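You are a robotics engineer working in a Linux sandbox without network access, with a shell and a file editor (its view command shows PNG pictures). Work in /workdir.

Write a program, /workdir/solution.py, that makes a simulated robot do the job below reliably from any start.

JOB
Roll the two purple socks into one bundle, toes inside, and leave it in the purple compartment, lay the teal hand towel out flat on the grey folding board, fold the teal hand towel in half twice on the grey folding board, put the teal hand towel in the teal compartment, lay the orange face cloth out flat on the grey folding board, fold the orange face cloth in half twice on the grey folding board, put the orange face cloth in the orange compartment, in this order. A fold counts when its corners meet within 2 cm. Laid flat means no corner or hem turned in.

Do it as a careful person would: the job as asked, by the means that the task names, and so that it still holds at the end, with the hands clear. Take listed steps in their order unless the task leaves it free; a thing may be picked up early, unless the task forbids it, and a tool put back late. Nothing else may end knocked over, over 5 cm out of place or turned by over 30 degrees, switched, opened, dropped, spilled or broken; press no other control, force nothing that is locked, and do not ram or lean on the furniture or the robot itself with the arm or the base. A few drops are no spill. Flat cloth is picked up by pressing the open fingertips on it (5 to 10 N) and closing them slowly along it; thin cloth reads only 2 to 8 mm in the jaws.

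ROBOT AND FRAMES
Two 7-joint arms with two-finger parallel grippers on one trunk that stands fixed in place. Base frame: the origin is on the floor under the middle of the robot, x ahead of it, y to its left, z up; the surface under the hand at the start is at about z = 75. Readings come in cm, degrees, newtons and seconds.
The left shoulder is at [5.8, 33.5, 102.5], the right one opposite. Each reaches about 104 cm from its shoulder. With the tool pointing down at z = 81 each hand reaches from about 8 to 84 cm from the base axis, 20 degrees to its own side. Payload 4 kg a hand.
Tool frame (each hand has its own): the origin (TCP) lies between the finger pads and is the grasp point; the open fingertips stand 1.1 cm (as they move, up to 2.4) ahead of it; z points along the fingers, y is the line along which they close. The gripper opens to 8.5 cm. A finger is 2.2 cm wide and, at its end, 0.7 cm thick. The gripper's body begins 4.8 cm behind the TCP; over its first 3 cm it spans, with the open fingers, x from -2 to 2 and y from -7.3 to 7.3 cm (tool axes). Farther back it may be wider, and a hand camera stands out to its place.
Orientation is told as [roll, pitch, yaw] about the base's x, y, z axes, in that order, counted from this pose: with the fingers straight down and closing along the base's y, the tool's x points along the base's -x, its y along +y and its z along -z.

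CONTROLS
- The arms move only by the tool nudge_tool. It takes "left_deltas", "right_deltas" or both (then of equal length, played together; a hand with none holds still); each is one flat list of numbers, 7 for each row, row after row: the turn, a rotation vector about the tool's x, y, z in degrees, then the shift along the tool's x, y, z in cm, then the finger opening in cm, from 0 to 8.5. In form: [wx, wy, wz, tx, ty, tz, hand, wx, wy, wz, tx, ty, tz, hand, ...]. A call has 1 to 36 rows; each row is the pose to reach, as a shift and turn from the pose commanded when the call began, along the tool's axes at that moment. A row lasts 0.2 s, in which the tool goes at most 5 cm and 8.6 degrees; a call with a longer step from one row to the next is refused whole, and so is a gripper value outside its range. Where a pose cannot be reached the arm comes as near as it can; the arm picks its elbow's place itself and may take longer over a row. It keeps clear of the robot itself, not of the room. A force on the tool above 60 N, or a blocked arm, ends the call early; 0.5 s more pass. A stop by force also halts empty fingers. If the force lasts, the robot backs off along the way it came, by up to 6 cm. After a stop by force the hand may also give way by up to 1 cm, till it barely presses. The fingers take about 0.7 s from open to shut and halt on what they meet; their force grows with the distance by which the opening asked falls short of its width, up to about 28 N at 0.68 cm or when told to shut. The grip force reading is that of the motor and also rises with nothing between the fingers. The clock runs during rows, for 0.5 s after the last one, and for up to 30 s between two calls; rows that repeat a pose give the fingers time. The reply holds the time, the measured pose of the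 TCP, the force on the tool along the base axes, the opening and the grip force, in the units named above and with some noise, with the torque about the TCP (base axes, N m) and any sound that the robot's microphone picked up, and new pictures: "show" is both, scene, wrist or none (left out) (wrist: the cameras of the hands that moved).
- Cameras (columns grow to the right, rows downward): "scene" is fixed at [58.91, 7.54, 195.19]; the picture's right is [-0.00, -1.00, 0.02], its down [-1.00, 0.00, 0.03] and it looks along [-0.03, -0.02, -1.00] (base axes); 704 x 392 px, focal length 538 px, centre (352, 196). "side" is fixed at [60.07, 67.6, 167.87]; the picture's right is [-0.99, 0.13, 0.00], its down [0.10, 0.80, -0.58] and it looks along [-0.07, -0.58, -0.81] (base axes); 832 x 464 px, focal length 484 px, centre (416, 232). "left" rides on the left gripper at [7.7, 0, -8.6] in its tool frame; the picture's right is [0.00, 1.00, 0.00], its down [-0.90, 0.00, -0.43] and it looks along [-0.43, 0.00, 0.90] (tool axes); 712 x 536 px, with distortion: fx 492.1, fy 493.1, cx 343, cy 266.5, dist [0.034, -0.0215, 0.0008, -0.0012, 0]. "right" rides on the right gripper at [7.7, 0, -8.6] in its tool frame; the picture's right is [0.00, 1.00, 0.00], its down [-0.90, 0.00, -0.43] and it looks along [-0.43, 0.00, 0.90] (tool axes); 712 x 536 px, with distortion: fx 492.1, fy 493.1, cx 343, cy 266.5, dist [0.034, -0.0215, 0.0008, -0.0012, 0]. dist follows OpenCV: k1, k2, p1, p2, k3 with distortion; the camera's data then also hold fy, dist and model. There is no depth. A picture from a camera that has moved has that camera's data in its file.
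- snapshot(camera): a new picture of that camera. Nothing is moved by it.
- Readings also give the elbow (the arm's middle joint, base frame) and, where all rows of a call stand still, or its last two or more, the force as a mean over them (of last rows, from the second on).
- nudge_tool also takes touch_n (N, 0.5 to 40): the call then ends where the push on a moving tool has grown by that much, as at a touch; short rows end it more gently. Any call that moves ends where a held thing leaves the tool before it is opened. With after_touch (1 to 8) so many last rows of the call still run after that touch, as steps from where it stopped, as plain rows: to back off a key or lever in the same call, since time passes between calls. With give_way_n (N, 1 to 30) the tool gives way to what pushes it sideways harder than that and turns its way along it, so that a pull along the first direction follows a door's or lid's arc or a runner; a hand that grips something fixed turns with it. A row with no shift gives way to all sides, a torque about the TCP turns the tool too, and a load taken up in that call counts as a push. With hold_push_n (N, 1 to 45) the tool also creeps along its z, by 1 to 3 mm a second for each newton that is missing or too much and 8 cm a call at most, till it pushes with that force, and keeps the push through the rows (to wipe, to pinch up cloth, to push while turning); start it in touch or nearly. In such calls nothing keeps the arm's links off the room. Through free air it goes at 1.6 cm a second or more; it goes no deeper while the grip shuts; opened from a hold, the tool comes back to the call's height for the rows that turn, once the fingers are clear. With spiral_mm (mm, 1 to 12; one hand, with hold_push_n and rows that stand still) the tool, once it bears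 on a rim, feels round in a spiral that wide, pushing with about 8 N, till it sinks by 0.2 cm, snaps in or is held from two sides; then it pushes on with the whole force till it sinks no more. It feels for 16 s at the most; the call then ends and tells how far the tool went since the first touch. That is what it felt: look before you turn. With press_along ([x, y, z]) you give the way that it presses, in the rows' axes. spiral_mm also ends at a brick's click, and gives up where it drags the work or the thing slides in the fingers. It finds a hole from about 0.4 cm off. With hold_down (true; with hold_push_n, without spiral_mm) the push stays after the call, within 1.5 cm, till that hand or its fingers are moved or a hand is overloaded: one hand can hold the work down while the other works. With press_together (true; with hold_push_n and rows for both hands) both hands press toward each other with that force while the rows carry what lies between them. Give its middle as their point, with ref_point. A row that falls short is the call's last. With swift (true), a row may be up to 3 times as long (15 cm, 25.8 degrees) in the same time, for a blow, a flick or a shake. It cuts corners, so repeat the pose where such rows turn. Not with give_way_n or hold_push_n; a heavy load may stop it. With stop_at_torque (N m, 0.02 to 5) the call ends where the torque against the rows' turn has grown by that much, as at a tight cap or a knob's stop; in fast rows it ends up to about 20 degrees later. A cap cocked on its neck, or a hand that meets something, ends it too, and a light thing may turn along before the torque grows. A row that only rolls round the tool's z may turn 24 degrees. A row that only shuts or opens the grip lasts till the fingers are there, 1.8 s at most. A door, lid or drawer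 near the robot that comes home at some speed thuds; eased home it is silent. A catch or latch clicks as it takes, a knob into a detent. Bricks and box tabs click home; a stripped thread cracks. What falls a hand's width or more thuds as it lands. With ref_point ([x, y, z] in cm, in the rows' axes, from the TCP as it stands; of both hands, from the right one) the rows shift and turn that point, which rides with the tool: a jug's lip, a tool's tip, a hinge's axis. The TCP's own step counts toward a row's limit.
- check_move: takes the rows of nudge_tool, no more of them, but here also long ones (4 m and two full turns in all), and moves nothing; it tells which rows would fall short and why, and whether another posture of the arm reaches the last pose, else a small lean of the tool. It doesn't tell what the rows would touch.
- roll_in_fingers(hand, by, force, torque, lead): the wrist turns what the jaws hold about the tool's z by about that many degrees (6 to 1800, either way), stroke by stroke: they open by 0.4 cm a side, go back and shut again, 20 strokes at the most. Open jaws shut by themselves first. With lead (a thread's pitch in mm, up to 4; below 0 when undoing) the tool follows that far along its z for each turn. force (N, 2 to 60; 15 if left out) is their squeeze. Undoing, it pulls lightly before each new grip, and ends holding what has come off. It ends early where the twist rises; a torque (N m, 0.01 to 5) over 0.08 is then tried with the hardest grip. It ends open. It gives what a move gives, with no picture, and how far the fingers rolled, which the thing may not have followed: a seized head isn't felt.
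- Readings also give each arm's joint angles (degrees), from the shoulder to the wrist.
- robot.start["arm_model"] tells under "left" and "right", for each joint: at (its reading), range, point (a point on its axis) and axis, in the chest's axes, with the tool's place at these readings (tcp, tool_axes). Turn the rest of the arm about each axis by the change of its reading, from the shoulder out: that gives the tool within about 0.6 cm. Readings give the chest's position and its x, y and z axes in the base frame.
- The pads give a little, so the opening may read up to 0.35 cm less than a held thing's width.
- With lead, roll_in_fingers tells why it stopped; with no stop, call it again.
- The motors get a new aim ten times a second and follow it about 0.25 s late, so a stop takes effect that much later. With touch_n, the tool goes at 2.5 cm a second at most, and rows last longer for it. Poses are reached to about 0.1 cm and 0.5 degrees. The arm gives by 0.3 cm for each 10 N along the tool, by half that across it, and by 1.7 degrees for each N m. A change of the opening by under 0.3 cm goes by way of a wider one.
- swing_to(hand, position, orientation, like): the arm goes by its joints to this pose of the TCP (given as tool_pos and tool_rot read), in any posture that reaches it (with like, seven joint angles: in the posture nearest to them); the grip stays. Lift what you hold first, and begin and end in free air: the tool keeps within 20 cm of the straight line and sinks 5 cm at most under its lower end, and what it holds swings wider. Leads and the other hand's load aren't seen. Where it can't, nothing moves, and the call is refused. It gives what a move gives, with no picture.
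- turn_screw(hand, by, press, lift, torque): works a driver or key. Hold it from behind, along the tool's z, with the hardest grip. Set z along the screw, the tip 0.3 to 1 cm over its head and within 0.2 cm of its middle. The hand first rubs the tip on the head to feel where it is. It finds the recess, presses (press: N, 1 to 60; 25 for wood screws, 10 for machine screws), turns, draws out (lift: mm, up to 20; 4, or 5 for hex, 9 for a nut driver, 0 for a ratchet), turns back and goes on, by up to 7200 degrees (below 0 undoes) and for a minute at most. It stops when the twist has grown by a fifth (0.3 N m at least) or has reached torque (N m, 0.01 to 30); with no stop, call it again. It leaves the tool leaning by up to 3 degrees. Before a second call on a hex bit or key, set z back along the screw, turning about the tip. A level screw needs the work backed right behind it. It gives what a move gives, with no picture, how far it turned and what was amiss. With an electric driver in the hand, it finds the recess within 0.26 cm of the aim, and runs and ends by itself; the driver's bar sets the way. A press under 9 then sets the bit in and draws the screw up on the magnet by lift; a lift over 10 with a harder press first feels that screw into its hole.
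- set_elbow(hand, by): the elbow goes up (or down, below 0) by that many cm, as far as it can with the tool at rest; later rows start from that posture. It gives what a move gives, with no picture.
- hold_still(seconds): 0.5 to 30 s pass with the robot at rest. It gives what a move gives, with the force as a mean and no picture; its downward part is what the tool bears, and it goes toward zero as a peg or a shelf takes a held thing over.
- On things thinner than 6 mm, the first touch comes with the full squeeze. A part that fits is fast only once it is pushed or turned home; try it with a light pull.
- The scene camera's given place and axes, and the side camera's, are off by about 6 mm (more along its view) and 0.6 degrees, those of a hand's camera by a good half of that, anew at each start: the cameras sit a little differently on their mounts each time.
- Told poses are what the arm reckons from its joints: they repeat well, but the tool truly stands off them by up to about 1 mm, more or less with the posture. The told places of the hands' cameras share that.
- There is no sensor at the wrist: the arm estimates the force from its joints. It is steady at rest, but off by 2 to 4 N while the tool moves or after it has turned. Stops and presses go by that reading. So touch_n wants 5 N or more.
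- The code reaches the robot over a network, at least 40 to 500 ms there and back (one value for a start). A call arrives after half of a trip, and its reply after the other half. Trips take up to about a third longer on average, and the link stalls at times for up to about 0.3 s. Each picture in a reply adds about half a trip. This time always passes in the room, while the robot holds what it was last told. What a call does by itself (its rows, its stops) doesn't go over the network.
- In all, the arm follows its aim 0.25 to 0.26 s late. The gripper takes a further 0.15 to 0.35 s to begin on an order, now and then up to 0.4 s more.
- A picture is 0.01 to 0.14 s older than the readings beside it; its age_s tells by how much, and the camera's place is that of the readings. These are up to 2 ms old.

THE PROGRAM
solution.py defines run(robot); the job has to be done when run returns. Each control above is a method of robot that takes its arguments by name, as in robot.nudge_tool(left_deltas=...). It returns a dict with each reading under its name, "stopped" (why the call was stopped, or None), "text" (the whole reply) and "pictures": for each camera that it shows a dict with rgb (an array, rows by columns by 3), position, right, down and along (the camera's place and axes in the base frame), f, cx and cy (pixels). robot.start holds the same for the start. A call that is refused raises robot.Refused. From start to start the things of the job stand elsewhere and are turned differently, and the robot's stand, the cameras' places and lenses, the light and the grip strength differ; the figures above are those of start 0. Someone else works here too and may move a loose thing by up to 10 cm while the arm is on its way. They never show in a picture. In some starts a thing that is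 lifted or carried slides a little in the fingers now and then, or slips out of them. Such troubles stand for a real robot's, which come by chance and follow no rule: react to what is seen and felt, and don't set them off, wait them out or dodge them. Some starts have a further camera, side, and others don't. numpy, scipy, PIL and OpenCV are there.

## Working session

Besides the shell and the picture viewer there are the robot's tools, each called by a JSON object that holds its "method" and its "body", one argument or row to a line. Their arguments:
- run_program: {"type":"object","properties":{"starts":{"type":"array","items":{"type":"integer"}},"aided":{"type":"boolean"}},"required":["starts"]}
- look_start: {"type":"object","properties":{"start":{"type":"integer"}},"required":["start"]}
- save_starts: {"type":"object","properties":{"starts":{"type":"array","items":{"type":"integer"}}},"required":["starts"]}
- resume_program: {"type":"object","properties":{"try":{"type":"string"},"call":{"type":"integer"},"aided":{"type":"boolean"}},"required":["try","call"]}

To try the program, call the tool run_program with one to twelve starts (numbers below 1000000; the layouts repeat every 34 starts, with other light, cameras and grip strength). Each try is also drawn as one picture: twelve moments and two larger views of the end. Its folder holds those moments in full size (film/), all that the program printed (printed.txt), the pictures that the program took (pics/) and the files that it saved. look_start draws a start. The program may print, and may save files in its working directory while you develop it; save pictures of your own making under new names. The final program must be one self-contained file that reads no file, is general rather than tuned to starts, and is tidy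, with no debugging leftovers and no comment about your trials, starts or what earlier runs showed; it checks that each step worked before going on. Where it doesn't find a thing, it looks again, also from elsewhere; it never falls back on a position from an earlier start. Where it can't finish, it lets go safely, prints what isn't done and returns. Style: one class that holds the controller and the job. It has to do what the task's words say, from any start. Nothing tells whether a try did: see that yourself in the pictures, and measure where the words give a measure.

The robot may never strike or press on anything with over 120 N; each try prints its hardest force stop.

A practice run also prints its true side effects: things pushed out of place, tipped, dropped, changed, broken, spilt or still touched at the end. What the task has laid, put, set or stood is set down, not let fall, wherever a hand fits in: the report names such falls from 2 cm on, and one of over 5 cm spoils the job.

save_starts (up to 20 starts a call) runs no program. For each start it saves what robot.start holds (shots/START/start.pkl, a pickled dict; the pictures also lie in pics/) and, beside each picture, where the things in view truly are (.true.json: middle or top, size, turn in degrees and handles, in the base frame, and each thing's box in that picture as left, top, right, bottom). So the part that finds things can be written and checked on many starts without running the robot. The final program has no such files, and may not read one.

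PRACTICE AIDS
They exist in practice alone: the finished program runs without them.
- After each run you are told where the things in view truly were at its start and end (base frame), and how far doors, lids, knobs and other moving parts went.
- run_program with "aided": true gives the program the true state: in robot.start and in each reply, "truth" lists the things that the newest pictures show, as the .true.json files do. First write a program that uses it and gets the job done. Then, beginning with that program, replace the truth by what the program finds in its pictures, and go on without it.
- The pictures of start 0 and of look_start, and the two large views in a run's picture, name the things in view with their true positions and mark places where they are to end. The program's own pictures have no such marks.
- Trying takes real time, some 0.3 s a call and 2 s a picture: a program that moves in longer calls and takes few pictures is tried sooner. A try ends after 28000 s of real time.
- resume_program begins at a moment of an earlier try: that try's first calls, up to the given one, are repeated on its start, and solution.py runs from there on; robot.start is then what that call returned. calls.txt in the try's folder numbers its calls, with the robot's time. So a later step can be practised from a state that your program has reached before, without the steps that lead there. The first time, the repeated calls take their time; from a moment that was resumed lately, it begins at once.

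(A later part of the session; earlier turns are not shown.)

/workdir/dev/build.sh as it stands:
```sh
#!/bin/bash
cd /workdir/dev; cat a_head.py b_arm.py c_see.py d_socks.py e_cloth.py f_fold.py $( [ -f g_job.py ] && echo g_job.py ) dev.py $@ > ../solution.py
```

```bash
cd /workdir/dev; cat e_cloth.py
```

```text
    # Laying a cloth flat

    def cloth(self, colour):
        """The mask of the cloth where it lies on the board, or None."""
        parts = blobs(self.coloured(colour) & AT_BOARD, 40)
        return parts[0] if parts else None

    def corners(self, colour, mask):
        """The pointed places of an outline, each with the chance that it is one of the cloth's own corners.

        An own corner is square, lies far out, has plain cloth behind it and no deep shadow beside it, as a fold has.
        """
        rim, found = outline(mask), []
        creases = GRID[morph(mask, cv2.MORPH_ERODE, 0.5) & (self.crease > 0.3)]
        unseen = GRID[morph(mask, cv2.MORPH_DILATE, 0.3) & ~(self.seen & AT_BOARD)]
        tangent, light = np.roll(rim, -4, 0) - np.roll(rim, 4, 0), ndimage.gaussian_filter(self.plan.mean(-1), 0.7)
        outward = np.cross(tangent / (np.linalg.norm(tangent, axis=1)[:, None] + 1e-9), UP)
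        shade = light[cell(rim + 0.2 * outward)] - light[cell(rim + 0.9 * outward)]
        ahead, behind = np.roll(rim, -18, 0) - rim, np.roll(rim, 18, 0) - rim
        angles = np.degrees(np.arctan2(np.cross(ahead, behind)[:, 2], (ahead * behind).sum(1))) % 360
        middle = GRID[mask].mean(0)
        for i in np.flatnonzero((angles == ndimage.minimum_filter1d(angles, 31, mode='wrap')) & (angles < 140)):
            around, beside = np.roll(rim, -i, 0) - rim[i], np.roll(shade, -i)
            edges = [unit(around[s * 28] - around[s * 6]) for s in (1, -1)]
            spread, point = (abs(wrap(heading(a) - heading(b))) for a, b in (edges, around[[5, -5]]))
            plain = np.sort(np.r_[np.linalg.norm(creases - rim[i], axis=1), [6.0] * 9])[8]
            cut = (np.linalg.norm(unseen - rim[i], axis=1) < 1.5).any()
            odds = (0.86 + 0.56 * min(plain, 3.5) + 5.5 * length(rim[i] - middle) / np.hypot(*CLOTH_SIZE[colour]) - 1.3 * cut
                    - 0.011 * abs(spread - 86) - 0.035 * point - 1.8 * (np.median(beside[12:42]) + np.median(beside[-42:-12])))
            found.append({'index': i, 'place': rim[i], 'inward': unit(edges[0] + edges[1]), 'plain': plain, 'held': False,
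                          'hems': [heading(around[s * 50] - around[s * 6]) for s in (1, -1)], 'merit': 1 / (1 + np.exp(-odds))})
        return found

    def fetch(self, colour):
        """Lift the cloth out of the tray, or from where it lies, and trail it onto the board."""
        sorter = np.mean(list(self.bins.values()), (0, 1))
        places = [vec(0, -41 * np.sign(sorter[1]), 0), vec(0, sorter[1], 0), vec(-16, 12, 0), vec(-16, -12, 0)]
        for attempt in range(6):
            place = self.search(colour, places)
            if place is None:
                continue
            hand = self.nearer_hand(place)
            self.look_at(hand, place + vec(0, 6 * SIDE[hand], 0), 0.5, 34)
            parts = [m for m in blobs(self.loose(colour), 40) if length(GRID[m].mean(0) - place) < 15]
            if not parts:
                continue
            depth = ndimage.distance_transform_edt(parts[0]) * CELL
            points = GRID[depth >= min(2.6 + 0.5 * attempt, depth.max())]
            toward = vec(-1, SIDE[hand], 0) if length(place - sorter) < 20 else -at(np.sign(points.mean(0)), 0)
            grip = Grip(at(points[np.argmax(points @ toward)], FLOOR + 0.6), attitude(90 * SIDE[hand]), 4.0)
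            if self.pinch({hand: grip}):
                self.trail(hand, colour)
                return
            self.let_go([hand])
        raise GaveUp(f'the {colour} cloth could not be found and picked up')

    def trail(self, hand, colour):
        """Let the cloth hang from one hand, then lay it across the board, low end first."""
        other = HANDS[hand == 'left']
        self.travel({other: self.park(other)})
        hang, side = np.hypot(*CLOTH_SIZE[colour]) - 4, SIDE[hand]
        axes, start = attitude(90 * side, 20, -90 * side), self.tip(hand)
        end = min(hang / 2 - 1, 17.0)
        path = [at(start, max(start[2], 18)), vec(np.clip(start[0], -7, -2), start[1], hang), vec(-2, (end - hang + 5) * side, hang + 1)]
        laying = [vec(-2, (end - hang + 7) * side, hang - 6), vec(-2, (end - 6) * side, 7), vec(-2, end * side, 0.5 + self.bulk([hand]))]
        self.move({hand: [self.fit(hand, p, axes) for p in path] + [(), ()] + [self.fit(hand, p, axes) for p in laying]})
        self.last_held, self.missed = [self.tip(hand)], []
        self.let_go([hand], 4.0)

    def bulk(self, hands):
        """How high the fingertips stay over the board so as not to press on the cloth that they hold."""
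        return float(np.clip(2 * max(self.state[h + '_opening'] for h in hands), 0.8, 2.2))

    def misses(self, place):
        return sum(length(place - p) < 4 for p in self.missed)

    def pick_pair(self, colour, mask):
        """Two corners by which to hang the cloth, at best the ends of a long edge; and whether that edge lies free."""
        rim, (long, short) = outline(mask), CLOTH_SIZE[colour]
        corners = [c for c in self.corners(colour, mask) if -MAT[0] - 3 < c['place'][0] < MAT[0] + 1]
        nearly_flat = area(mask) > 0.78 * long * short
        for place in self.last_held if corners and not nearly_flat else []:
            corner = min(corners, key=lambda c: length(c['place'] - place) - 3 * c['merit'])
            corner['held'] |= length(corner['place'] - place) < 7
        curtain = len(self.last_held) == 2
        diagonal = curtain and length(self.last_held[0] - self.last_held[1]) > long - 2
        best = (-np.inf, None)
        for one in corners:
            for other in corners:
                chord = other['place'] - one['place']
                span, along = length(chord), unit(chord)
                arc = np.roll(rim, -one['index'], 0)[:(other['index'] - one['index']) % len(rim)]
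                if length(chord + 4.2 * (other['inward'] - one['inward'])) < 14 or 2 * len(arc) > len(rim):
                    continue
                misfit, held = abs(0.1 * len(arc) - long), one['held'] + other['held']
                edge = misfit < 4 and np.abs(np.cross(arc - one['place'], along)[:, 2]).max() < 4.5
                score = (0, 0.6 * diagonal, -4)[held] - 0.14 * min(misfit, 15) - 2.5 * np.clip(span - long - nearly_flat, 0, 2)
                score += 2.3 * curtain * along[1] ** 2 - 0.9 * (long > short + 5 and abs(span - short) < 2.5)
                for corner, course in ((one, heading(chord)), (other, heading(-chord))):
                    score += 3 * corner['merit'] - 0.03 * min([45] + [abs(wrap(hem - course)) for hem in corner['hems']])
                    score -= 1.5 * self.misses(corner['place']) + 0.25 * nearly_flat * max(4.5 - corner['plain'], 0)
                if score > best[0]:
                    best = score, (one, other, edge)
        return best[1]

    def lay_line(self, colour):
        """How far to the left of the board's middle a cloth is laid: toward the robot's middle, away from the sorter."""
        room = max(MAT[1] - 2 - CLOTH_SIZE[colour][0] / 2, 0)
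        return 0.7 * np.clip(self.local(60, 0, 0)[1], -room, room) - 0.9 * np.sign(self.bins[colour][0, 1])

    def spread(self, colour, one, other, edge):
        """Hang the cloth taut between both hands and lay it down like a curtain."""
        long, short = CLOTH_SIZE[colour]
        inward = heading(other['place'] - one['place']) + 90
        held = dict(zip(HANDS, sorted((one, other), key=lambda c: -c['place'][1])))
        line, grips = heading(held['left']['place'] - held['right']['place']), {}
        for h, corner in held.items():
            yaw, along, misses = line - 90 + 90 * SIDE[h], line + 90 + 90 * SIDE[h], self.misses(corner['place'])
            bend = min((wrap(hem - along) for hem in corner['hems']), key=abs)
            if edge and corner['merit'] > 0.6 and corner['plain'] > 3.5 and abs(bend) < 30 and not misses:
                upright = attitude(yaw + bend, 12, along + bend)
                grips[h] = edge_grip(corner['place'] + 1.6 * way(along + bend), way(inward + bend), upright, 2.5, 0.3, 4)
            else:
                spot = corner['place'] + (4.2 + 0.7 * misses) * corner['inward']
                grips[h] = Grip(at(spot, 0.6), attitude(yaw, 12, along), min(4.8 + 1.5 * misses, 8))
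        apart = np.clip(3 * (20 - length(grips['left'].tip - grips['right'].tip)), 0, 18)
        grips = {h: grip._replace(axes=tilt(line + 90 + 90 * SIDE[h], apart) @ grip.axes) for h, grip in grips.items()}

        def carry(*stations, **options):
            return self.move({h: [self.fit(h, centre + SIDE[h] * span / 2 * way(line),
                                           attitude(line - 90 + 90 * SIDE[h], np.clip(72 - 3 * span, 12, 30), line + 90 + 90 * SIDE[h]))
                                  for centre, line, span in stations] + [()] for h in HANDS}, **options)

        if self.pinch(grips, (colour, self.coloured(colour))):
            self.move({h: [(self.pos(h) + 3 * UP,), (), ()] for h in HANDS}, step=1.5)
        if not all(map(self.holds, HANDS)):
            self.missed += [held[h]['place'] for h in HANDS if not self.holds(h)]
            self.move({h: [(self.pos(h) - np.clip(self.tip(h)[2] - 1.5, 0, 2.5) * self.holds(h) * UP,)] for h in HANDS})
            self.let_go(HANDS, 4.5)
            return
        centre, span = (self.tip('left') + self.tip('right')) / 2, max(length(self.tip('left') - self.tip('right')) - 2, 14)
        hang, v = short - 1.5 if edge else short + 5, self.lay_line(colour)
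        high = vec(4, v, hang + 6)
        carry((at(centre, 9), line, span), ((at(centre, 9) + high) / 2, (line + 90) / 2, span), (high, 90, span))
        most = long - 2.5 if edge else np.hypot(long, short) - 5
        if all(map(self.holds, HANDS)) and most > span:
            self.move({h: [(self.pos(h) + vec(0, SIDE[h] * (most - span) / 2, 0),)] for h in HANDS}, step=0.4, touch_n=5, retries=0)
        span = length(self.tip('left') - self.tip('right'))
        self.note('span', span)
        for h in HANDS:
            if self.holds(h) and not all(map(self.holds, HANDS)):
                self.trail(h, colour)
                return
        nearer, low = np.clip(0.6 * self.local(64, 0, 0)[0], -2.5, 0), self.bulk(HANDS)
        end = (-12.5 if edge else -11.0) + nearer
        profile = ((11.5 + nearer, hang + 5), (11.5 + nearer, hang), (-2.5 + nearer, 9.5), (end + 2, low + 1.9), (end, low))
        carry(*[(vec(u, v, z), 90, min(span - 0.2, 36.3)) for u, z in profile], step=3)
        self.last_held, self.missed = [vec(end, v + SIDE[h] * span / 2, 0) for h in HANDS], []
        self.let_go(HANDS, 3.6, vec(-1.8, 0, 0))

    def lies_flat(self, colour, mask):
        """Whether the cloth shows whole with sharp corners, square to the board, long side across, and all on the board."""
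        long, short = CLOTH_SIZE[colour]
        corners, rim = box(mask), outline(mask)
        sides = np.linalg.norm(corners - np.roll(corners, -1, 0), axis=1)
        blunt = []
        for corner in corners:
            around = np.roll(rim, -np.argmin(np.linalg.norm(rim - corner, axis=1)), 0) - corner
            blunt.append(abs(wrap(heading(around[22]) - heading(around[-22]))))
        self.note('sides', sides, area(mask), np.array(blunt), corners[:, :2].ravel())
        return (area(mask) > 0.955 * long * short and np.abs(sides - (long, short, long, short)).max() < 1.4 and max(blunt) < 112
                and abs(wrap(heading(corners[0] - corners[1]) - 90)) < 12 and corners[:, 0].max() < 15
                and (np.abs(corners[:, :2]) < np.add(MAT, 0.6)).all())

    def flatten(self, colour):
        """Spread the cloth until it lies flat; gives its corners. When it has stopped opening, it is shaken out."""
        shown = []
        for _ in range(40):
            self.look(0.5)
            mask = self.cloth(colour)
            if mask is None:
                self.fetch(colour)
            elif self.lies_flat(colour, mask):
                self.last_held, self.missed = [], []
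                return box(mask)
            else:
                shown.append(area(mask) / np.prod(CLOTH_SIZE[colour]))
                stuck = len(shown) > 4 and max(shown[-4:]) < min(1.15 * max(shown[:-4]), 0.7)
                pair = self.pick_pair(colour, mask)
                if pair is None or stuck or len(self.missed) > 3:
                    shown = []
                    self.shake_out(colour, mask)
                else:
                    self.spread(colour, *pair)
        raise GaveUp(f'the {colour} cloth could not be laid flat')

    def shake_out(self, colour, mask):
        """Lift the cloth by one corner and trail it anew."""
        corners = self.corners(colour, mask) or [{'place': GRID[mask].mean(0), 'inward': 0 * UP, 'merit': 0}]
        corner = max(corners, key=lambda c: c['merit'] - 0.4 * self.misses(c['place']) - 0.1 * max(c['place'][0] - 13, 0))
        misses = self.misses(corner['place'])
        spot = corner['place'] + (4.2 + 0.7 * misses) * corner['inward']
        hand = self.nearer_hand(spot, 0 * UP)
        other = HANDS[hand == 'left']
        self.travel({other: self.park(other)})
        if self.pinch({hand: Grip(at(spot, 0.6), attitude(90 * SIDE[hand]), min(4.8 + 1.5 * misses, 8))}):
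            self.trail(hand, colour)
        else:
            self.missed.append(corner['place'])
            self.let_go([hand], 4.5)
```

```bash
cd /workdir/dev; cat f_fold.py
```

```text
    # Folding

    def top_corner(self, mask, corner, outward):
        """The corner of the uppermost layer, bounded by the shadows along its hems, near a corner of the outline."""
        near = mask & (np.linalg.norm(GRID - corner, axis=-1) < 11)
        crease = ndimage.gaussian_filter(self.crease, 1.0)
        plain = near & (crease < np.median(crease[near]) + 0.27)
        middle = blobs(morph(plain, cv2.MORPH_OPEN, 1.3), 5)
        if not middle:
            return corner - 5 * outward
        points = GRID[ndimage.binary_dilation(middle[0], iterations=12, mask=plain)]
        return points[np.argmax(points @ outward)] + 0.2 * outward

    def layer_corners(self, mask, k, expected, drag):
        """Where the layers' corners lie at the near corner k of a folded cloth, the lowest first.

        The uppermost is seen; the others follow it by their shares in drag, and are bounded by the outline.
        """
        rim, outward = outline(mask), facing(box(mask), k)
        diagonal = unit(outward.sum(0))
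        corner = rim[np.argmax(rim @ diagonal)]
        layers = expected + np.outer(drag, self.top_corner(mask, corner, diagonal) - expected[-1])
        for direction in outward:
            reach, out = np.max(rim[np.linalg.norm(rim - corner, axis=1) < 3.0] @ direction), layers @ direction
            bounded = np.minimum(out[:-1], reach + 0.1)
            if reach > out[-1] + 0.7:
                bounded[np.argmax(out[:-1])] = reach - 0.05
            layers[:-1] += np.outer(bounded - out[:-1], direction)
        return layers

    def has_size(self, mask, colour, shares):
        """Whether a mask is an oblong whose sides are about these shares of the cloth's."""
        if mask is None:
            return False
        corners, sides = box(mask), np.multiply(CLOTH_SIZE[colour], shares)
        found = np.linalg.norm(corners - np.roll(corners, -1, 0), axis=1).reshape(2, 2).mean(0)
        return np.abs(found - sides).max() < 3.5 and area(mask) > 0.85 * np.prod(found)

    def turn_over(self, uprights, goals, cant, height, full, gain):
        """Carry the held edges in an arc to their goals and let them down; whether they stayed in the fingers.

        Jaws that read less than full have let some cloth slip through, and go that much farther.
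        """
        starts = {h: at(self.tip(h), 0) for h in goals}
        courses = {h: unit(goals[h] - starts[h]) for h in goals}

        def axes(h, share):
            return tilt(heading(courses[h]), -cant * share) @ uprights[h]

        def arc(h, stations):
            chord = goals[h] - starts[h]
            return [self.fit(h, starts[h] + f * chord + (z * length(chord) / 2 + f * height) * UP, axes(h, f)) for f, z in stations]

        self.move({h: arc(h, ((0.08, 0.3), (0.3, 0.72), (0.55, 0.82), (0.8, 0.52))) for h in goals}, step=2.5)
        self.note('late')
        goals = {h: goals[h] + np.clip(gain * (full - self.state[h + '_opening']), 0, 1.6) * courses[h] for h in goals}
        self.move({h: arc(h, ((0.95, 0.16), (1, 0))) + [()] for h in goals}, step=2.5, show='wrist')
        held = all(map(self.holds, goals))
        self.note('put')
        self.release(courses)
        return held

    def release(self, courses):
        """Open so that the cloth's end falls forward, clear of the front finger, while the rear finger stays in its place."""
        opening, rising = {}, {}
        for h, course in courses.items():
            point = self.pos(h) + 2.0 * course + 0.3 * UP
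            opening[h] = [(None, None, self.state[h + '_opening'] + 0.9), ((self.pos(h) + point) / 2, None, 3.2), (point, None, 5.2), (), (), ()]
            swept = point + 2.5 * course
            rising[h] = [(swept,), (swept + 2 * UP,), (swept + 6 * UP,)]
        self.move(opening, step=2.2, show='wrist')
        self.note('opened')
        self.move(rising, step=2.2)

    def fold_first(self, colour, flat, lead):
        """Bring the two far corners onto the near ones, shifted by lead; whether both were held all the way."""
        grips, uprights, goals = {}, {}, {}
        for h, (far, near, far_other, near_other) in zip(HANDS, (flat[[3, 0, 2, 1]], flat[[2, 1, 3, 0]])):
            inward, along = unit(near - far), unit(far_other - far)
            uprights[h] = attitude(wrap(heading(inward) - 180) + 90 * SIDE[h], 12, heading(along))
            grips[h] = edge_grip(far + 1.6 * along, inward, uprights[h], 2.8, 0.3, self.P['f1'])
            goals[h] = near + lead + 1.6 * unit(near_other - near) - 2.9 * inward
        if not self.pinch(grips, (colour, self.coloured(colour))):
            self.let_go(HANDS)
            return False
        self.note('pinched')
        return self.turn_over(uprights, goals, 4, 1.7, 0.44, 6.0)

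    def stroke(self, strokes, z):
        """Slide the upper layer along with closed fingertips at height z; strokes: for each hand the corner, its facing and its shift."""
        poses, paths = {h: self.park(h) for h in HANDS}, {}
        for h, (corner, outward, shift) in strokes.items():
            spot = corner - (3.2 + 4 * (outward @ shift < -0.7 * max(length(shift), 1))) @ outward
            point, axes = self.fit(h, at(spot, z), attitude(90 * SIDE[h], 12 * (len(strokes) - 1), -90 * SIDE[h]))
            poses[h], shift = (point + 4 * UP, axes, 0), shift + 0.3 * unit(shift)
            paths[h] = ([(point + k * UP,) for k in (1.5, 0.5, 0, 0)] + [(point + f * shift,) for f in np.arange(1, 7) / 6]
                        + [(point + shift + k * UP,) for k in (0, 0.5, 1.5, 4.5)])
        if self.travel(poses):
            self.move(paths, step=3.1)

    def true_up(self, colour, pairs, lead):
        """Stroke the halved cloth till its corners meet; gives the pair of corners at each end, or None."""
        drags = [(0, 1), (0, 1)]
        for strokes_left in range(4, -1, -1):
            self.look(1.0, (pairs[0][0] + vec(2, -1.5, 0), pairs[1][0] + vec(2, 1.5, 0)), 36)
            mask = self.cloth(colour)
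            if not self.has_size(mask, colour, (1, 0.5)):
                return None
            pairs, strokes = [self.layer_corners(mask, k, pairs[k], drags[k]) for k in (0, 1)], {}
            for k, (lower, upper) in enumerate(pairs):
                if length(lower + lead - upper) > (0.75 if strokes_left > 2 else 1.0):
                    strokes[HANDS[k]] = upper, facing(box(mask), k), lower + lead - upper
            gap, drags = max(map(widest, pairs)), [(0.25 * (h in strokes), 1) for h in HANDS]
            self.note('first', np.array(pairs)[..., :2].ravel(), gap)
            if not strokes or not strokes_left or gap > 6:
                return pairs if gap < 1.9 else None
            self.stroke(strokes, 0.7)

    def fold_second(self, colour, pairs, stay):
        """Bring one end of the halved cloth onto the other (stay: 0 where the left end stays, 1 for the right).

        Gives where the four corners should then lie, or None if the end was not gripped.
        """
        hand, other, half, shown = HANDS[1 - stay], HANDS[stay], box(self.cloth(colour)), self.coloured(colour)
        ends = [pair.mean(0) - 3.0 * facing(half, stay)[0] for pair in pairs]
        inward, moving = unit(ends[stay] - ends[1 - stay]), pairs[1 - stay]
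        margin = abs((moving[1] - moving[0]) @ inward) / 2
        depth, upright = 4.2, attitude(wrap(heading(inward) + 90, 150 * SIDE[hand], 180))
        self.travel({other: self.park(other)})
        if not self.pinch({hand: edge_grip(ends[1 - stay] - margin * inward, inward, upright, depth, *self.P['pinch2'])}, (colour, shown)):
            self.let_go([hand])
            return None
        self.note('pinched')
        self.turn_over({hand: upright}, {hand: ends[stay] - (depth - 0.2 - margin) * inward}, 10, 2.8, 0.68, 3.0)
        skew = (facing(half, 1 - stay) @ (moving[1] - moving[0]) + (-0.3, 1.9)) @ facing(half, stay)
        return np.vstack([pairs[stay], pairs[stay].mean(0) + skew / 2, pairs[stay].mean(0) - skew / 2])

    def view_packet(self, colour, stay, expected, drag):
        """Look at the quartered cloth; gives its four corners, or None if it has lost its shape."""
        self.look_at(HANDS[stay], expected[0] + vec(2, -3 * SIDE[HANDS[stay]], 0), 1.6, 36)
        mask = self.cloth(colour)
        return self.layer_corners(mask, stay, expected, drag) if self.has_size(mask, colour, (0.5, 0.5)) else None

    def square_up(self, colour, stay, layers):
        """Stroke the quartered cloth for as long as that brings its corners closer; gives them, or None."""
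        drag, shifts = (0, 0, 1, 1), [vec(u, v, 0) for u in np.arange(-3, 3.1, 0.2) for v in np.arange(-3, 3.1, 0.2)]
        for strokes_left in (3, 2, 1, 0):
            layers = self.view_packet(colour, stay, layers, drag)
            if layers is None:
                return None
            drag = (0, 0.35, 0.6, 1)
            shift = min(shifts, key=lambda s: widest(layers + np.outer(drag, s)) + 0.1 * length(s))
            if not strokes_left or not 1.3 < widest(layers) < 5 or widest(layers + np.outer(drag, shift)) > widest(layers) - 0.25:
                return layers
            self.stroke({HANDS[stay]: (layers[-1], facing(box(self.cloth(colour)), stay), shift)}, 1.55)

    def fold(self, colour, flat, stay):
        """Fold the flat cloth in half twice; gives its four corners, the lowest first, or None.

        The inner layer takes the shorter way round the second fold, so the first fold leads by half of that.
        """
        lead = 0.9 * facing(flat, stay)[1]
        if not self.fold_first(colour, flat, lead):
            return None
        pairs = [np.array([corner, corner]) - 0.15 * facing(flat, stay)[0] for corner in flat[:2]]
        for _ in range(3):
            pairs = self.true_up(colour, pairs, lead)
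            if pairs is None:
                return None
            expected = self.fold_second(colour, pairs, stay)
            if expected is not None:
                return self.square_up(colour, stay, expected)
        return None

    # Putting a cloth away

    def grip_packet(self, colour, stay, layers):
        """Pinch the quartered cloth by its four corners together; gives its outline's corners and the corners' places, or None."""
        hand, way_of = HANDS[stay], self.P['stow']
        for attempt in range(3):
            layers = self.view_packet(colour, stay, layers, (1, 1, 1, 1))
            if layers is None:
                break
            packet = box(self.cloth(colour))
            inward, middle = -unit(facing(packet, stay).sum(0)), layers.mean(0)
            edge = middle + np.min((layers - middle) @ inward) * inward
            on_board = (np.abs(edge - inward)[:2] < np.add(MAT, 0.3)).all()
            grip = edge_grip(edge, inward, attitude(heading(inward) + 90 * SIDE[hand]), 7.2, way_of['thick'] if on_board else 0.8, way_of['cant'])
            self.note('before', dict(packet=packet, edge=edge, on_board=on_board))
            pinched = self.pinch({hand: grip}, (colour, self.coloured(colour)))
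            if pinched and self.state[hand + '_opening'] > (0.8, 0.7, 0)[attempt]:
                return packet, layers
            if pinched:
                self.note('thin')
                self.move({hand: [(self.pos(hand) + 1.8 * UP,)]})
                self.release({hand: -inward})
            else:
                self.let_go([hand], 6.0)
        return None

    def stow_cloth(self, colour, stay, layers):
        """Carry the quartered cloth hanging and lay it in its compartment; gives its four corners there, or None."""
        hand, way_of = HANDS[stay], self.P['stow']
        self.check_sorter(colour)
        gripped = self.grip_packet(colour, stay, layers)
        if gripped is None:
            return None
        self.note('pinched')
        (packet, layers), walls, spot, axes = gripped, self.destination(colour), at(self.tip(hand), 0), self.rot(hand)
        tail, square = packet[2 + stay] - spot, facing(walls, stay)
        hang = length(tail)
        lifting = [at(spot + f * tail, z * hang) for f, z in ((0.02, 0.25), (0.2, 0.6), (0.5, 0.9))] + [at(spot + 0.6 * tail, hang + 5)]
        self.move({hand: [self.fit(hand, p, axes) for p in lifting] + [()]}, step=2.3)
        self.note('hanging')
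        twist = turn(UP, wrap(heading(square[0]) - heading(facing(packet, stay)[0])))
        spare = max(length(walls[0] - walls[1]) - length(packet[0] - packet[1]) - 7, 0) / 2
        goal = walls.mean(0) + twist @ (spot - packet.mean(0)) + (0.2, spare) @ square
        tail, axes, back, floor = twist @ tail, twist @ axes, unit(square.sum(0)), self.floor_z()
        laying = ((1, hang + 5 - floor), (1, hang + 0.5), (0.5, 0.75 * hang), (0.22, 0.42 * hang + 1), (0.06, way_of['height'] + 1.3), (0, way_of['height']))
        if self.holds(hand):
            self.move({hand: [self.fit(hand, at(goal + f * tail, floor + z), axes) for f, z in laying] + [()]}, step=2, show='wrist')
        self.note('put', dict(goal=goal, expected=goal + (packet - spot) @ twist.T))
        self.release({hand: back})
        return self.view_stowed(colour, stay, layers @ twist.T)

    def destination(self, colour):
        return self.bins[colour]

    def floor_z(self):
        return FLOOR

    def view_stowed(self, colour, stay, layers):
        self.view_compartment(colour)
        mask = self.contents(colour)
        return self.layer_corners(mask, stay, layers, (1, 1, 1, 1)) if self.has_size(mask, colour, (0.5, 0.5)) else None
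```

```bash
cd /workdir/dev; cat g_job.py dev.py e13.py; echo ------; cat x0.py x2.py xw.py v.sh
```

```text
    # The job

    def put_socks_away(self):
        self.stow_socks(*self.roll_socks(*self.stack_socks()))

    def put_cloth_away(self, colour):
        """Lay a cloth flat, fold it and stow it; begin again whenever its corners are seen too far apart."""
        stay = HANDS.index(self.nearer_hand(self.bins[colour].mean(0)))
        for limit in GAP_LIMITS:
            layers = self.fold(colour, self.flatten(colour), stay)
            if layers is not None and widest(layers) < limit:
                layers = self.stow_cloth(colour, stay, layers)
                if layers is not None and widest(layers) < limit + 0.3:
                    return
        raise GaveUp(f'the {colour} cloth could not be folded and put in its compartment')

    def clear_hands(self):
        """Set down on the board whatever is held and take both hands out of the way."""
        holding = [h for h in HANDS if self.holds(h)]
        if holding:
            self.move({h: [self.fit(h, vec(-4, 10 * SIDE[h], z), self.rot(h)) for z in (max(self.tip(h)[2], 10), 2)] for h in holding})
            self.let_go(holding, 6.0)
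        self.travel({h: self.park(h) for h in HANDS})

    def run(self):
        left = ['the purple socks', 'the teal hand towel', 'the orange face cloth']
        try:
            self.survey()
            self.find_sorter()
            self.put_socks_away()
            left.pop(0)
            for colour in CLOTH_SIZE:
                self.put_cloth_away(colour)
                left.pop(0)
        except Exception as trouble:
            print(f'Stopped: {trouble}. Not done: {", ".join(left)}.')
        if self.bins:
            self.clear_hands()

import time, json, traceback
NAMES = {'teal': 'teal hand towel', 'orange': 'orange face cloth', 'purple': 'purple sock'}
class Dev(Job):
    def __init__(s, robot):
        s.t0 = time.time(); s.f = open('log.txt', 'w'); s.j = open('data.jsonl', 'w'); s.k = 0; s.n = 0; s.tr = {}; s.what = 'purple'; s.fresh = False; s.stage = ''; s.order = [0, 1, 2, 3]
        s.rng = np.random.default_rng(int(abs(robot.start['right_tool_pos'][1] * robot.start['left_tool_pos'][0]) * 100))
        super().__init__(robot)
        s.keep(robot.start)
    def keep(s, r):
        new = {}
        for t in r.get('truth') or []:
            new.setdefault(t['name'] + ('T' if 'top' in t else ''), []).append(t)
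        s.tr.update(new)
    def L(s, p): return (np.array(p, float) - s.origin) @ s.axes
    def true(s): return [dict(c=np.round(s.L(t['own_corners']), 2).tolist(), open=t['lies_open'], top=round(t['top_z'] - s.origin[2], 2)) for t in s.tr.get(NAMES[s.what], [])]
    def log(s, *a):
        with np.printoptions(precision=1, suppress=True, linewidth=250):
            print('[%5.1f %4d #%d]' % (s.state['clock'], time.time() - s.t0, s.n), *a, file=s.f, flush=True)
    def record(s, tag, **kw):
        T = s.true(); print(json.dumps(dict(tag=tag, stage=s.stage, what=s.what, k=s.k, n=s.n, true=T, P=getattr(s, 'P', None), **kw), default=lambda x: np.asarray(x).tolist()), file=s.j, flush=True)
        for t in T: s.log('TRUE', tag, 'd%d' % s.k, np.round(t['c'], 1).tolist(), 'open', t['open'], 'top %.1f' % t['top'])
    def note(s, tag, *a):
        extra = a[0] if a and isinstance(a[0], dict) else {}
        s.log('NOTE', tag, *([] if extra else a))
        if tag == 'first':
            s.record(tag, est=a[0], gap=a[1])
            if s.true(): c = np.array(s.true()[0]['c'])[s.order]; s.log('F1ERR', (c[3] - c[0])[:2], (c[2] - c[1])[:2], 'true', c[[0, 3, 1, 2], :2].ravel())
        if tag in ('put', 'pinched', 'hanging', 'late', 'before', 'opened', 'thin', 'pressed'):
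            for c, p in s.state['pictures'].items() if tag != 'before' else []: s.save(s.stage + tag + '_' + c, p['rgb'])
            s.record(tag, tips={h: s.tip(h) for h in HANDS}, opening={h: s.state[h + '_opening'] for h in HANDS}, **extra)
    def packet_log(s, tag, layers):
        s.record(tag, est=layers, order=s.order)
        s.log(tag.upper(), 'est', None if layers is None else (layers[1:] - layers[0])[:, :2].ravel(), 'gap %.2f' % (9.9 if layers is None else widest(layers)))
        if s.true(): c = np.array(s.true()[0]['c'])[s.order][[1, 2, 3, 0]]; s.log(tag.upper(), 'tru', (c[1:] - c[0])[:, :2].ravel(), 'gap %.2f' % spreadof(c), 'at', c[0])
        return layers
    def view_packet(s, *a): return s.packet_log('packet', super().view_packet(*a))
    def view_stowed(s, *a): return s.packet_log('stowed', super().view_stowed(*a))
    def stack_socks(s): s.stage = 'stack'; return super().stack_socks()
    def roll_socks(s, *a): s.stage = 'roll'; return super().roll_socks(*a)
    def stow_socks(s, *a): s.stage = 'sstow'; super().stow_socks(*a); s.log('DONE socks')
    def put_cloth_away(s, colour): s.what = colour; s.log('CLOTH', colour); super().put_cloth_away(colour); s.log('DONE', colour)
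    def shake_out(s, *a): s.log('SHAKE'); super().shake_out(*a)
    def fetch(s, colour): s.stage = 'fetch'; s.log('FETCH'); super().fetch(colour); s.stage = 'flat'
    def flatten(s, colour):
        s.stage = 'flat'; K = super().flatten(colour); s.log('FLAT', colour); s.record('flat', K=K)
        if s.true(): c0 = true_corners(s); s.order = [int(np.argmin(np.linalg.norm(c0 - k, axis=1))) for k in K]
        return K
    def fold_first(s, *a): s.stage = 'f1'; s.P = draw(s.rng); s.log('FOLD', s.P); return super().fold_first(*a)
    def fold_second(s, *a): s.stage = 'f2'; return super().fold_second(*a)
    def stroke(s, strokes, z): s.record('stroke', strokes=strokes, z=z); s.log('STROKE', z, {h: np.round(x[2][:2], 1).tolist() for h, x in strokes.items()}); super().stroke(strokes, z)
    def stow_cloth(s, *a): s.stage = 'stow'; s.P = dict(s.P, stow=draw(s.rng)['stow']); s.log('STOW', s.P['stow']); return super().stow_cloth(*a)
    def call(s, name, **args):
        if time.time() - s.t0 > LIMIT + 300: raise SystemError('practice time limit')
        r = super().call(name, **args); s.n += 1; s.keep(r)
        hs = [h for h in HANDS if h + '_deltas' in args or args.get('hand') == h]
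        o = [' .', name[:5], ','.join(k for k in args if not k.endswith('deltas'))]
        for h in hs:
            o += [len(args.get(h + '_deltas', [])) // 7, h[0], s.pos(h), 'F', np.round(r[h + '_force']).astype(int), 'o%.2f' % r[h + '_opening'], 'j', ','.join('%d' % j for j in r[h + '_joint angles'])]
        s.log(*o)
        for l in r['text'].split('\n'):
            if l and not l.startswith(('stops so far', 'left_', 'right_', 'clock', 'chest', 'left joints', 'right joints', 'taken')): s.log('   !', l[:170])
        return r
    def save(s, tag, rgb, ext='jpg'):
        s.k += 1; cv2.imwrite('d%03d_%s.%s' % (s.k, tag, ext), np.ascontiguousarray(rgb[:, :, ::-1]))
    def save_plan(s, tag, v=0):
        s.ks = int(np.clip((64 - v - 27) / CELL, 0, 1280 - 540)); cv2.imwrite('c%03d.png' % (s.k + 1), np.clip(s.crease * 100, 0, 255).astype('u1')[:, s.ks:s.ks + 540])
        j = int(np.clip((64 - v - 27) / CELL, 0, 1280 - 540))
        s.save(s.stage + tag, (np.clip(np.exp(s.plan) * 128, 1, 255) * s.seen[..., None]).astype('u1')[:, j:j + 540], 'png'); s.record(tag, col=j)
    def look(s, *a, **k): super().look(*a, **k); s.save_plan('look')
    def look_at(s, hand, target, *a, **k): super().look_at(hand, target, *a, **k); s.save_plan('at', target[1])
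    def moved(s, *a):
        m = super().moved(*a)
        if m: s.log('MOVED'); s.save_plan('moved', s.tip(a[0][0])[1])
        return m
    def pinch(s, *a, **k):
        ok = super().pinch(*a, **k)
        if not ok:
            s.log('PINCH FAILED')
            for c, p in s.state['pictures'].items(): s.save('failed_' + c, p['rgb'])
        return ok
    def pick_pair(s, colour, mask):
        p = super().pick_pair(colour, mask)
        if p: s.log('pair', p[0]['place'][:2], '%.2f' % p[0]['merit'], p[0]['held'], p[1]['place'][:2], '%.2f' % p[1]['merit'], p[1]['held'], p[2]); s.record('pair', pair=[p[0]['place'], p[1]['place']], edge=p[2], held=s.last_held, missed=s.missed)
        return p
    def survey(s):
        super().survey()
        b = s.tr.get('grey folding boardT', [None])[0]
        s.log('SURVEY score %.2f' % s.spot_score, 'fit', np.round(s.fitted.x, 2).tolist(), 'rms %.3f' % np.sqrt(np.mean(s.fitted.fun[12:] ** 2)), len(s.fitted.fun))
        if b: s.log('BOARD ERR', np.round(s.L(b['top']), 2).tolist(), round(wrap(b['yaw'] + 90 - heading(s.axes[:, 0])), 2))
    def find_sorter(s):
        super().find_sorter()
        for c, k in s.bins.items(): s.log('BIN', c, k.mean(0)[:2], k[:, :2].ravel())
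    def clear(s):
        s.pinch({'left': Grip(vec(0, 10, .3), attitude(0), 5.5), 'right': Grip(vec(7, -10, .3), attitude(0), 5.5)})
        s.move({'left': [(vec(-4, 14, 30), attitude(20, 10, 0)), (vec(-4, 66, 30), attitude(60, 20, 45)), (None, None, 5), (), ()], 'right': [(vec(-6, -18, 26), attitude(0, 10, 0)), (vec(-12, -70, 26), attitude(-30)), (None, None, 5), (), ()]})
def true_corners(s): return np.array(s.true()[0]['c'])
def spreadof(c): return np.linalg.norm(c[:, None, :2] - c[None, :, :2], axis=-1).max()
LIMIT = 3700
def draw(rng):
    c = lambda *a: a[rng.integers(len(a))]
    return dict(f1=c(4, 12), pinch2=c((.5, 14), (.8, 14)), stow=dict(thick=c(1.0, 1.3, 1.7), cant=c(17, 26), height=c(2.8, 3.6)))
class Full(Dev):
    mock = False
    def tc(s): return true_corners(s)[s.order] * [1, 1, 0]
    def check_sorter(s, colour):
        if not s.mock: super().check_sorter(colour)
    def destination(s, colour):
        if not s.mock: return s.bins[colour]
        w = CLOTH_SIZE[colour][0] / 4 + 2.5; return np.array([vec(-14, -18.5 + 2 * w, 0), vec(-14, -18.5, 0), vec(2, -18.5, 0), vec(2, -18.5 + 2 * w, 0)])
    def floor_z(s): return 0 if s.mock else FLOOR
    def view_stowed(s, colour, stay, layers):
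        if not s.mock: return super().view_stowed(colour, stay, layers)
        s.stage = 'mock'; return s.view_packet(colour, stay, layers - layers[0] + vec(-12, -16, 0), (1, 1, 1, 1))
    def cycle(s, colour):
        K = s.flatten(colour)
        if len(set(s.order)) < 4: s.shake_out(colour, s.cloth(colour)); return
        layers = s.fold(colour, K, 1)
        for k in range(5):
            if layers is None or spreadof(s.tc()) > 3 or time.time() - s.t0 > LIMIT: return
            s.mock = k < 3 and spreadof(s.tc()) < 2.3 and time.time() - s.t0 < LIMIT - 200
            layers = s.stow_cloth(colour, 1, layers)
            if not s.mock: return
def run(robot):
    s = Full(robot)
    try:
        s.survey(); s.find_sorter()
        if s.rng.random() < .0:
            s.put_socks_away(); s.put_cloth_away('teal'); s.put_cloth_away('orange')
        else:
            s.clear(); colour = s.what = 'teal' if s.rng.random() < .6 else 'orange'
            while time.time() - s.t0 < LIMIT: s.cycle(colour)
        s.log('END')
    except Exception: s.log(traceback.format_exc())
------
LIMIT = 3000
PACKETS = {}
class X(Dev):
    def setup(s):
        s.what = 'teal'; s.call('snapshot', camera='scene')
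        b = s.tr['grey folding boardT'][0]; s.origin, s.axes = vec(*b['top']), turn(UP, wrap(b['yaw'] + 90, 0, 180))
        c = true_corners(s); s.o = np.argsort(c[:, 2]); s.c0 = c[s.o]; s.log('C0', s.c0.ravel()); s.shots = []
    def viewer(s, target, head=-55, down=17, dist=30):
        axes = tilt(head, 90 - down - 25.5) @ attitude(head); s.target = target
        point = target - axes @ (dist * CAMERA_AIM + CAMERA) + 0 * UP
        axes = turn(way(head - 90), 0) @ axes
        s.log('VIEWER', point, s.reaches('left', point, axes), axes @ CAMERA_AIM)
        s.travel({'left': (point, axes, OPEN)})
    def snap(s, tag, up=0):
        if tag in ('pressed', 'lift', 'put', 'opened', 'swept', 'close'): return
        s.call('snapshot', camera='left'); p, place, ax = s.camera('left', False)
        q = (s.target + up * UP - place) @ ax; x, y = int(p['cx'] + p['f'] * q[0] / q[2]), int(p['cy'] + p['fy'] * q[1] / q[2])
        im = np.pad(p['rgb'], ((300, 300), (300, 300), (0, 0)))[y + 300 - 80:y + 300 + 110, x + 300 - 150:x + 300 + 150][::-1, ::-1]
        im = cv2.resize(np.ascontiguousarray(im), None, fx=1.6, fy=1.6, interpolation=cv2.INTER_CUBIC); cv2.putText(im, tag, (4, 16), 0, .6, (255, 0, 0), 2); s.shots.append(im)
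        s.report(tag)
    def report(s, tag):
        c = true_corners(s)[s.o]; d = c - s.c0; t = s.tip('right')
        print('%-8s tip in %.1f z %.1f o %.2f F %s | in' % (tag, (t - s.edge) @ s.inward, t[2], s.state['right_opening'], np.round(s.state['right_force']).astype(int)), ' '.join('%4.1f' % x for x in d @ s.inward),
              '| side', ' '.join('%4.1f' % x for x in d @ np.cross(UP, s.inward)), '| z', ' '.join('%4.1f' % x for x in c[:, 2]), '| gap %.2f' % spreadof(c), 'duv', np.round((d - d[0])[1:, :2], 1).tolist(), file=open('res.txt', 'a'))
    def finish(s):
        S = s.shots + [0 * s.shots[0]] * (-len(s.shots) % 3)
        cv2.imwrite('sheet.jpg', np.vstack([np.hstack(S[k:k + 3]) for k in range(0, len(S), 3)])[:, :, ::-1])
    def aim(s, packet):
        s.packet = packet; s.inward = -unit(facing(packet, 1).sum(0)); layers = s.c0 * [1, 1, 0]; middle = layers.mean(0)
        s.edge = middle + np.min((layers - middle) @ s.inward) * s.inward
        s.viewer(s.edge + 5 * s.inward + 1.5 * UP)
    def press(s, grip, push=7.5):
        p, r = s.fit('right', grip.tip, grip.axes, grip.width)
        s.travel({'right': (p + 7 * UP, r, grip.width)})
        s.move({'right': [(p + 2 * UP,), (p + 0.9 * UP,), (p + 0.3 * UP,)]}, step=3)
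        s.move({'right': [()] * 4}, hold_push_n=push); s.snap('pressed')
    def close(s, grip, parts=(4, 8, 99), push=7.5):
        p0, r0, k = s.pos('right'), s.rot('right'), 0
        for n in parts:
            rows = grip.closing[k:n]; dz = 0 if not k else s.pos('right')[2] - (p0 + grip.closing[k - 1][0])[2]; k = n
            s.move({'right': [(p0 + a + dz * UP, b @ r0, w) for a, b, w in rows] + [()] * 2 * (n > 50)}, hold_push_n=push); s.snap('close')
    def lift_lay(s, height=2.8):
        h = 'right'; spot, axes = at(s.tip(h), 0), s.rot(h); tail = s.packet[3] - spot; hang = length(tail)
        lifting = [at(spot + f * tail, z * hang) for f, z in ((0.02, 0.25), (0.2, 0.6), (0.5, 0.9))] + [at(spot + 0.6 * tail, hang + 5)]
        s.move({h: [s.fit(h, lifting[0], axes)]}, step=2.3); s.snap('lift', 2)
        s.move({h: [s.fit(h, p, axes) for p in lifting[1:]] + [()]}, step=2.3)
        laying = ((1, hang + 5), (1, hang + 0.5), (0.5, 0.75 * hang), (0.22, 0.42 * hang + 1), (0.06, height + 1.3), (0, height))
        s.move({h: [s.fit(h, at(spot + f * tail, z), axes) for f, z in laying] + [()]}, step=2); s.snap('put', 1)
    def open_up(s):
        h, course = 'right', -s.inward; point = s.pos(h) + 2.0 * course + 0.3 * UP; swept = point + 2.5 * course
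        s.move({h: [(None, None, s.state[h + '_opening'] + 0.9), ((s.pos(h) + point) / 2, None, 3.2), (point, None, 5.2), (), (), ()]}, step=2.2); s.snap('opened', 1)
        s.move({h: [(swept,)]}, step=2.2); s.snap('swept', 1)
        s.move({h: [(swept + 2 * UP,), (swept + 6 * UP,)]}, step=2.2); s.snap('end')
def run(robot):
    s = X(robot)
    try: s.setup(); experiment(s)
    except Exception: print(traceback.format_exc())
    s.finish()
PK = {108: np.array([[-15.2, -0.8, 0.0], [-16.2, -19.1, 0.0], [-4.6, -20.1, 0.0], [-2.6, -1.1, 0.0]]),
      105: np.array([[-15.0, -0.3, 0.0], [-15.0, -20.0, 0.0], [-4.1, -20.1, 0.0], [-2.5, -0.7, 0.0]]),
      112: np.array([[-14.4, 0.1, 0.0], [-14.7, -20.2, 0.0], [-2.1, -19.3, 0.0], [-2.2, -0.2, 0.0]])}
def grip2(point, inward, upright, depth, thickness, steepest, n, lag):
    widths = np.linspace(depth + 0.9, thickness, n)
    leans = [tilt(heading(inward), min(np.degrees(np.arcsin(thickness / (w + 0.7))), steepest)) for w in widths]
    tips = [depth * inward - w / 2 * lean @ inward for w, lean in zip(widths, leans)]
    places = [tip - (tip_ahead(w) + tip_ahead(widths[0])) / 2 * lean @ upright[:, 2] for tip, w, lean in zip(tips, widths, leans)]
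    closing = [(places[np.clip(k - lag, 0, n - 1)] - places[0], leans[np.clip(k - lag, 0, n - 1)] @ leans[0].T, widths[k] if k < n else 0) for k in range(1, n + max(lag, 1))]
    return Grip(at(point + tips[0], 0.25), leans[0] @ upright, widths[0], closing)
def experiment(s):
    P = dict(start=108, n=12, lag=0, push=7.5, thick=1.0, cant=17, depth=7.2, height=2.8, pics=0, parts=(99,), pre=0, prez=1.55, after=[], hang=0, last=0, phi=45, aside=0); P.update(W); print(W, file=open('res.txt', 'a'))
    if not P['pics']:
        s.viewer = lambda *a: None; s.finish = lambda: None
        def snap(tag, up=0):
            if tag in ('close', 'end', 'pushed'): s.call('snapshot', camera='right'); s.report(tag)
        s.snap = snap
    s.aim(PK[P['start']])
    a, n = facing(s.packet, 1); s.inward = -(np.sin(np.radians(P['phi'])) * a + np.cos(np.radians(P['phi'])) * n); layers = s.c0 * [1, 1, 0]; middle = layers.mean(0)
    s.edge = middle + np.min((layers - middle) @ s.inward) * s.inward - P['aside'] * a
    grip = grip2(s.edge, s.inward, attitude(heading(s.inward) - 90), P['depth'], P['thick'], P['cant'], P['n'], P['lag'])
    if P['pre']:
        w = grip.width; cant = np.degrees(np.arcsin((P['prez'] - 0.15) / (w + 0.7))); up = attitude(heading(s.inward) - 90)
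        p, r = s.fit('right', at(grip.tip, 0.15), tilt(heading(s.inward), cant) @ up, w); d = P['pre'] * s.inward
        s.travel({'right': (p + 7 * UP, r, w)}); grip = grip._replace(tip=grip.tip + d); q, rq = s.fit('right', grip.tip, grip.axes, w)
        s.move({'right': [(p + 2 * UP,), (p + 0.9 * UP,), (p + 0.3 * UP,), (p,), ()] + [(p + k / 8 * d,) for k in range(1, 9)] + [((p + d + q) / 2, tilt(heading(s.inward), (cant + 6) / 2) @ up), (q + 0.2 * UP, rq)]}, step=3)
        s.move({'right': [()] * 4}, hold_push_n=P['push']); s.snap('close')
    else: s.press(grip, P['push'])
    s.close(grip, P['parts'], P['push']); lift_lay(s, P); s.open_up()
    for kind, beyond, *more in P['after']: globals()[kind](s, beyond, *more)
def vpush(s, beyond, w=2.2, lean=0):
    h, inward = 'right', s.inward; c = true_corners(s) * [1, 1, 0]; m = c.mean(0); d = (c - m) @ inward
    axes = tilt(heading(inward), lean) @ attitude(wrap(heading(inward), -150, 180)); off = (w / 2 - 1.1) * inward
    a, b = (s.fit(h, at(m + k * inward + off, 0.12), axes, w)[0] for k in (d.min() - 1.5, d.max() + beyond))
    s.travel({h: (a + 6 * UP, axes, w)})
    s.move({h: [(a + 1.5 * UP,), (a + 0.4 * UP,), (a,), ()]}, step=3); s.move({h: [(b,), (), (), ()]}, step=0.35); s.snap('pushed')
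    s.move({h: [(b - 2.5 * inward,)]}, step=0.5); s.move({h: [(b - 3.5 * inward + 6 * UP,), (), ()]}, step=3); s.snap('end')
def lift_lay(s, P):
    h, height = 'right', P['height']; spot, axes = at(s.tip(h), 0), s.rot(h); tail = s.packet[3] - spot; hang = length(tail)
    T = lambda a: tilt(heading(s.inward), -a) @ axes; a, b = P['hang'], P['last']
    pose = lambda f, z, a: (over(at(spot + f * tail, z), T(a), 0), T(a))
    s.move({h: [pose(0.02, 0.25 * hang, 0), pose(0.2, 0.6 * hang, 0.5 * a), pose(0.5, 0.9 * hang, a), pose(0.6, hang + 5, a), ()]}, step=2.3)
    s.move({h: [pose(*k) for k in ((1, hang + 5, a), (1, hang + 0.5, a), (0.5, 0.75 * hang, a), (0.22, 0.42 * hang + 1, a), (0.06, height + 1.3, (a + b) / 2), (0, height, b))] + [()]}, step=2)
W = dict(start=105)
#!/bin/bash
cd /workdir/dev; echo "W = dict($1)" > xw.py; sh build.sh x0.py ${2:-x2.py} xw.py
d=$(ls -d /workdir/runs/*_start* | tail -1); date +%T; cat $d/res.txt $d/printed.txt 2>/dev/null
```

```bash
/workdir/dev/v.sh "start=108,n=32,lag=1,push=8,phi=0,aside=2.5,pics=0"
```

```text
21:23:59
{'start': 105, 'n': 32, 'lag': 1, 'push': 8, 'phi': 22, 'aside': 0.7}
close    tip in 6.9 z 0.9 o 1.41 F [-1 -2  7] | in  5.3  5.9  6.3  4.9 | side -0.2 -0.1 -0.2 -0.2 | z  1.0  1.8  2.0  6.2 | gap 1.80 duv [[0.2, 0.6], [0.4, 0.9], [-0.1, -0.4]]
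end      tip in 2.3 z 9.8 o 5.18 F [0 0 0] | in  1.3  1.1  0.8  0.6 | side  0.7  0.3  0.8  1.5 | z  0.3  0.7  1.2  1.9 | gap 2.70 duv [[0.3, -0.4], [-0.3, -0.4], [-1.0, -0.4]]
```

{"method": "resume_program", "body": {
  "try": "016_start108",
  "call": 72,
  "aided": true
}}

```text
start 108: the program ran to its end; ended at 224 s after 12 calls; force stops 0; side effects: none; picture: runs/033_start108/film.png
truly, at the start (base frame, cm): purple compartment top [43.9, -50.0, 75.5], turned -90.0 degrees; purple sock middle [49.7, 1.7, 76.5], its own corners (two of the hem, then the upper outer ends) [[36.5, -12.2, 76.8], [57.6, -2.5, 76.3], [58.6, 19.9, 76.4], [50.5, 19.9, 76.7]], the middle of its top edge [47.6, 0.3, 76.4], 100% lying open; purple sock middle [62.5, -4.3, 76.5], its own corners (two of the hem, then the upper outer ends) [[49.3, -18.2, 76.8], [70.4, -8.5, 76.3], [71.4, 13.9, 76.4], [63.3, 13.9, 76.7]], the middle of its top edge [60.4, -5.7, 76.4], 100% lying open; teal hand towel middle [62.5, 34.1, 77.1], its own corners [[50.6, 42.9, 76.2], [53.9, 25.1, 75.7], [68.8, 25.3, 79.9], [70.7, 43.5, 77.6]], 36% lying open; grey folding board top [53.5, -1.2, 76.2], turned -90.0 degrees; teal compartment top [61.1, -41.5, 75.5], turned -90.0 degrees; orange face cloth middle [43.9, 33.6, 77.0], its own corners [[48.6, 41.6, 81.5], [37.7, 42.5, 76.6], [39.1, 28.3, 80.9], [49.4, 25.0, 75.7]], 45% lying open; orange compartment top [43.9, -34.3, 75.5], turned -90.0 degrees; cream wash tray middle [54.0, 34.1, 76.7], turned -88.0 degrees; grey folding board middle [53.5, -1.2, 75.6], turned -90.0 degrees; wooden linen sorter middle [52.5, -41.5, 76.6], turned -90.0 degrees
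truly, at the end (base frame, cm): purple compartment top [43.9, -50.0, 75.5], turned -90.0 degrees; purple sock middle [50.5, 65.8, 80.6], its own corners (two of the hem, then the upper outer ends) [[48.5, 59.5, 76.2], [54.8, 70.9, 77.1], [45.1, 72.0, 79.3], [45.3, 65.1, 79.7]], the middle of its top edge [53.2, 63.8, 80.8], 38% lying open; purple sock middle [40.6, -72.3, 77.6], its own corners (two of the hem, then the upper outer ends) [[29.8, -69.9, 75.1], [40.4, -78.3, 77.6], [46.5, -69.0, 77.6], [41.5, -67.5, 77.1]], the middle of its top edge [42.9, -71.5, 79.7], 42% lying open; teal hand towel middle [45.1, -12.1, 77.9], its own corners [[35.7, -17.9, 78.1], [36.7, -19.4, 77.3], [37.0, -19.2, 76.9], [37.8, -19.2, 76.5]], 25% lying open; grey folding board top [53.5, -1.2, 76.2], turned -90.0 degrees; teal compartment top [61.1, -41.5, 75.5], turned -90.0 degrees; orange face cloth middle [44.3, 33.6, 76.9], its own corners [[51.3, 42.0, 81.0], [37.7, 42.5, 76.5], [39.0, 28.3, 80.8], [49.4, 25.0, 75.6]], 50% lying open; orange compartment top [43.9, -34.3, 75.5], turned -90.0 degrees; grey folding board middle [53.5, -1.2, 75.6], turned -90.0 degrees; cream wash tray middle [54.0, 34.1, 76.7], turned -88.0 degrees; wooden linen sorter middle [52.5, -41.5, 76.6], turned -90.0 degrees; folded grey t-shirt middle [42.1, 70.0, 78.1], turned -89.0 degrees; folded grey t-shirt middle [41.6, 69.4, 76.0], turned -91.0 degrees
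```

```bash
/workdir/dev/v.sh "start=108,n=32,lag=1,push=8,phi=0,aside=4.5,pics=0"
```

```text
21:26:09
{'start': 108, 'n': 32, 'lag': 1, 'push': 8, 'phi': 0, 'aside': 2.5, 'pics': 0}
close    tip in 6.8 z 1.0 o 1.44 F [ 3 -3  7] | in  5.7  5.4  5.0  4.7 | side -0.7 -0.6 -0.2  0.3 | z  1.4  2.1  2.9  6.0 | gap 1.32 duv [[-0.2, -0.3], [-0.6, -0.6], [-1.1, -0.9]]
end      tip in 2.2 z 9.8 o 5.26 F [ 0  0 -1] | in  0.6  0.7  0.8  1.1 | side -0.4  0.2  0.8  1.6 | z  0.3  0.7  1.1  1.9 | gap 2.47 duv [[-0.5, 0.1], [-1.1, 0.3], [-1.9, 0.6]]
```

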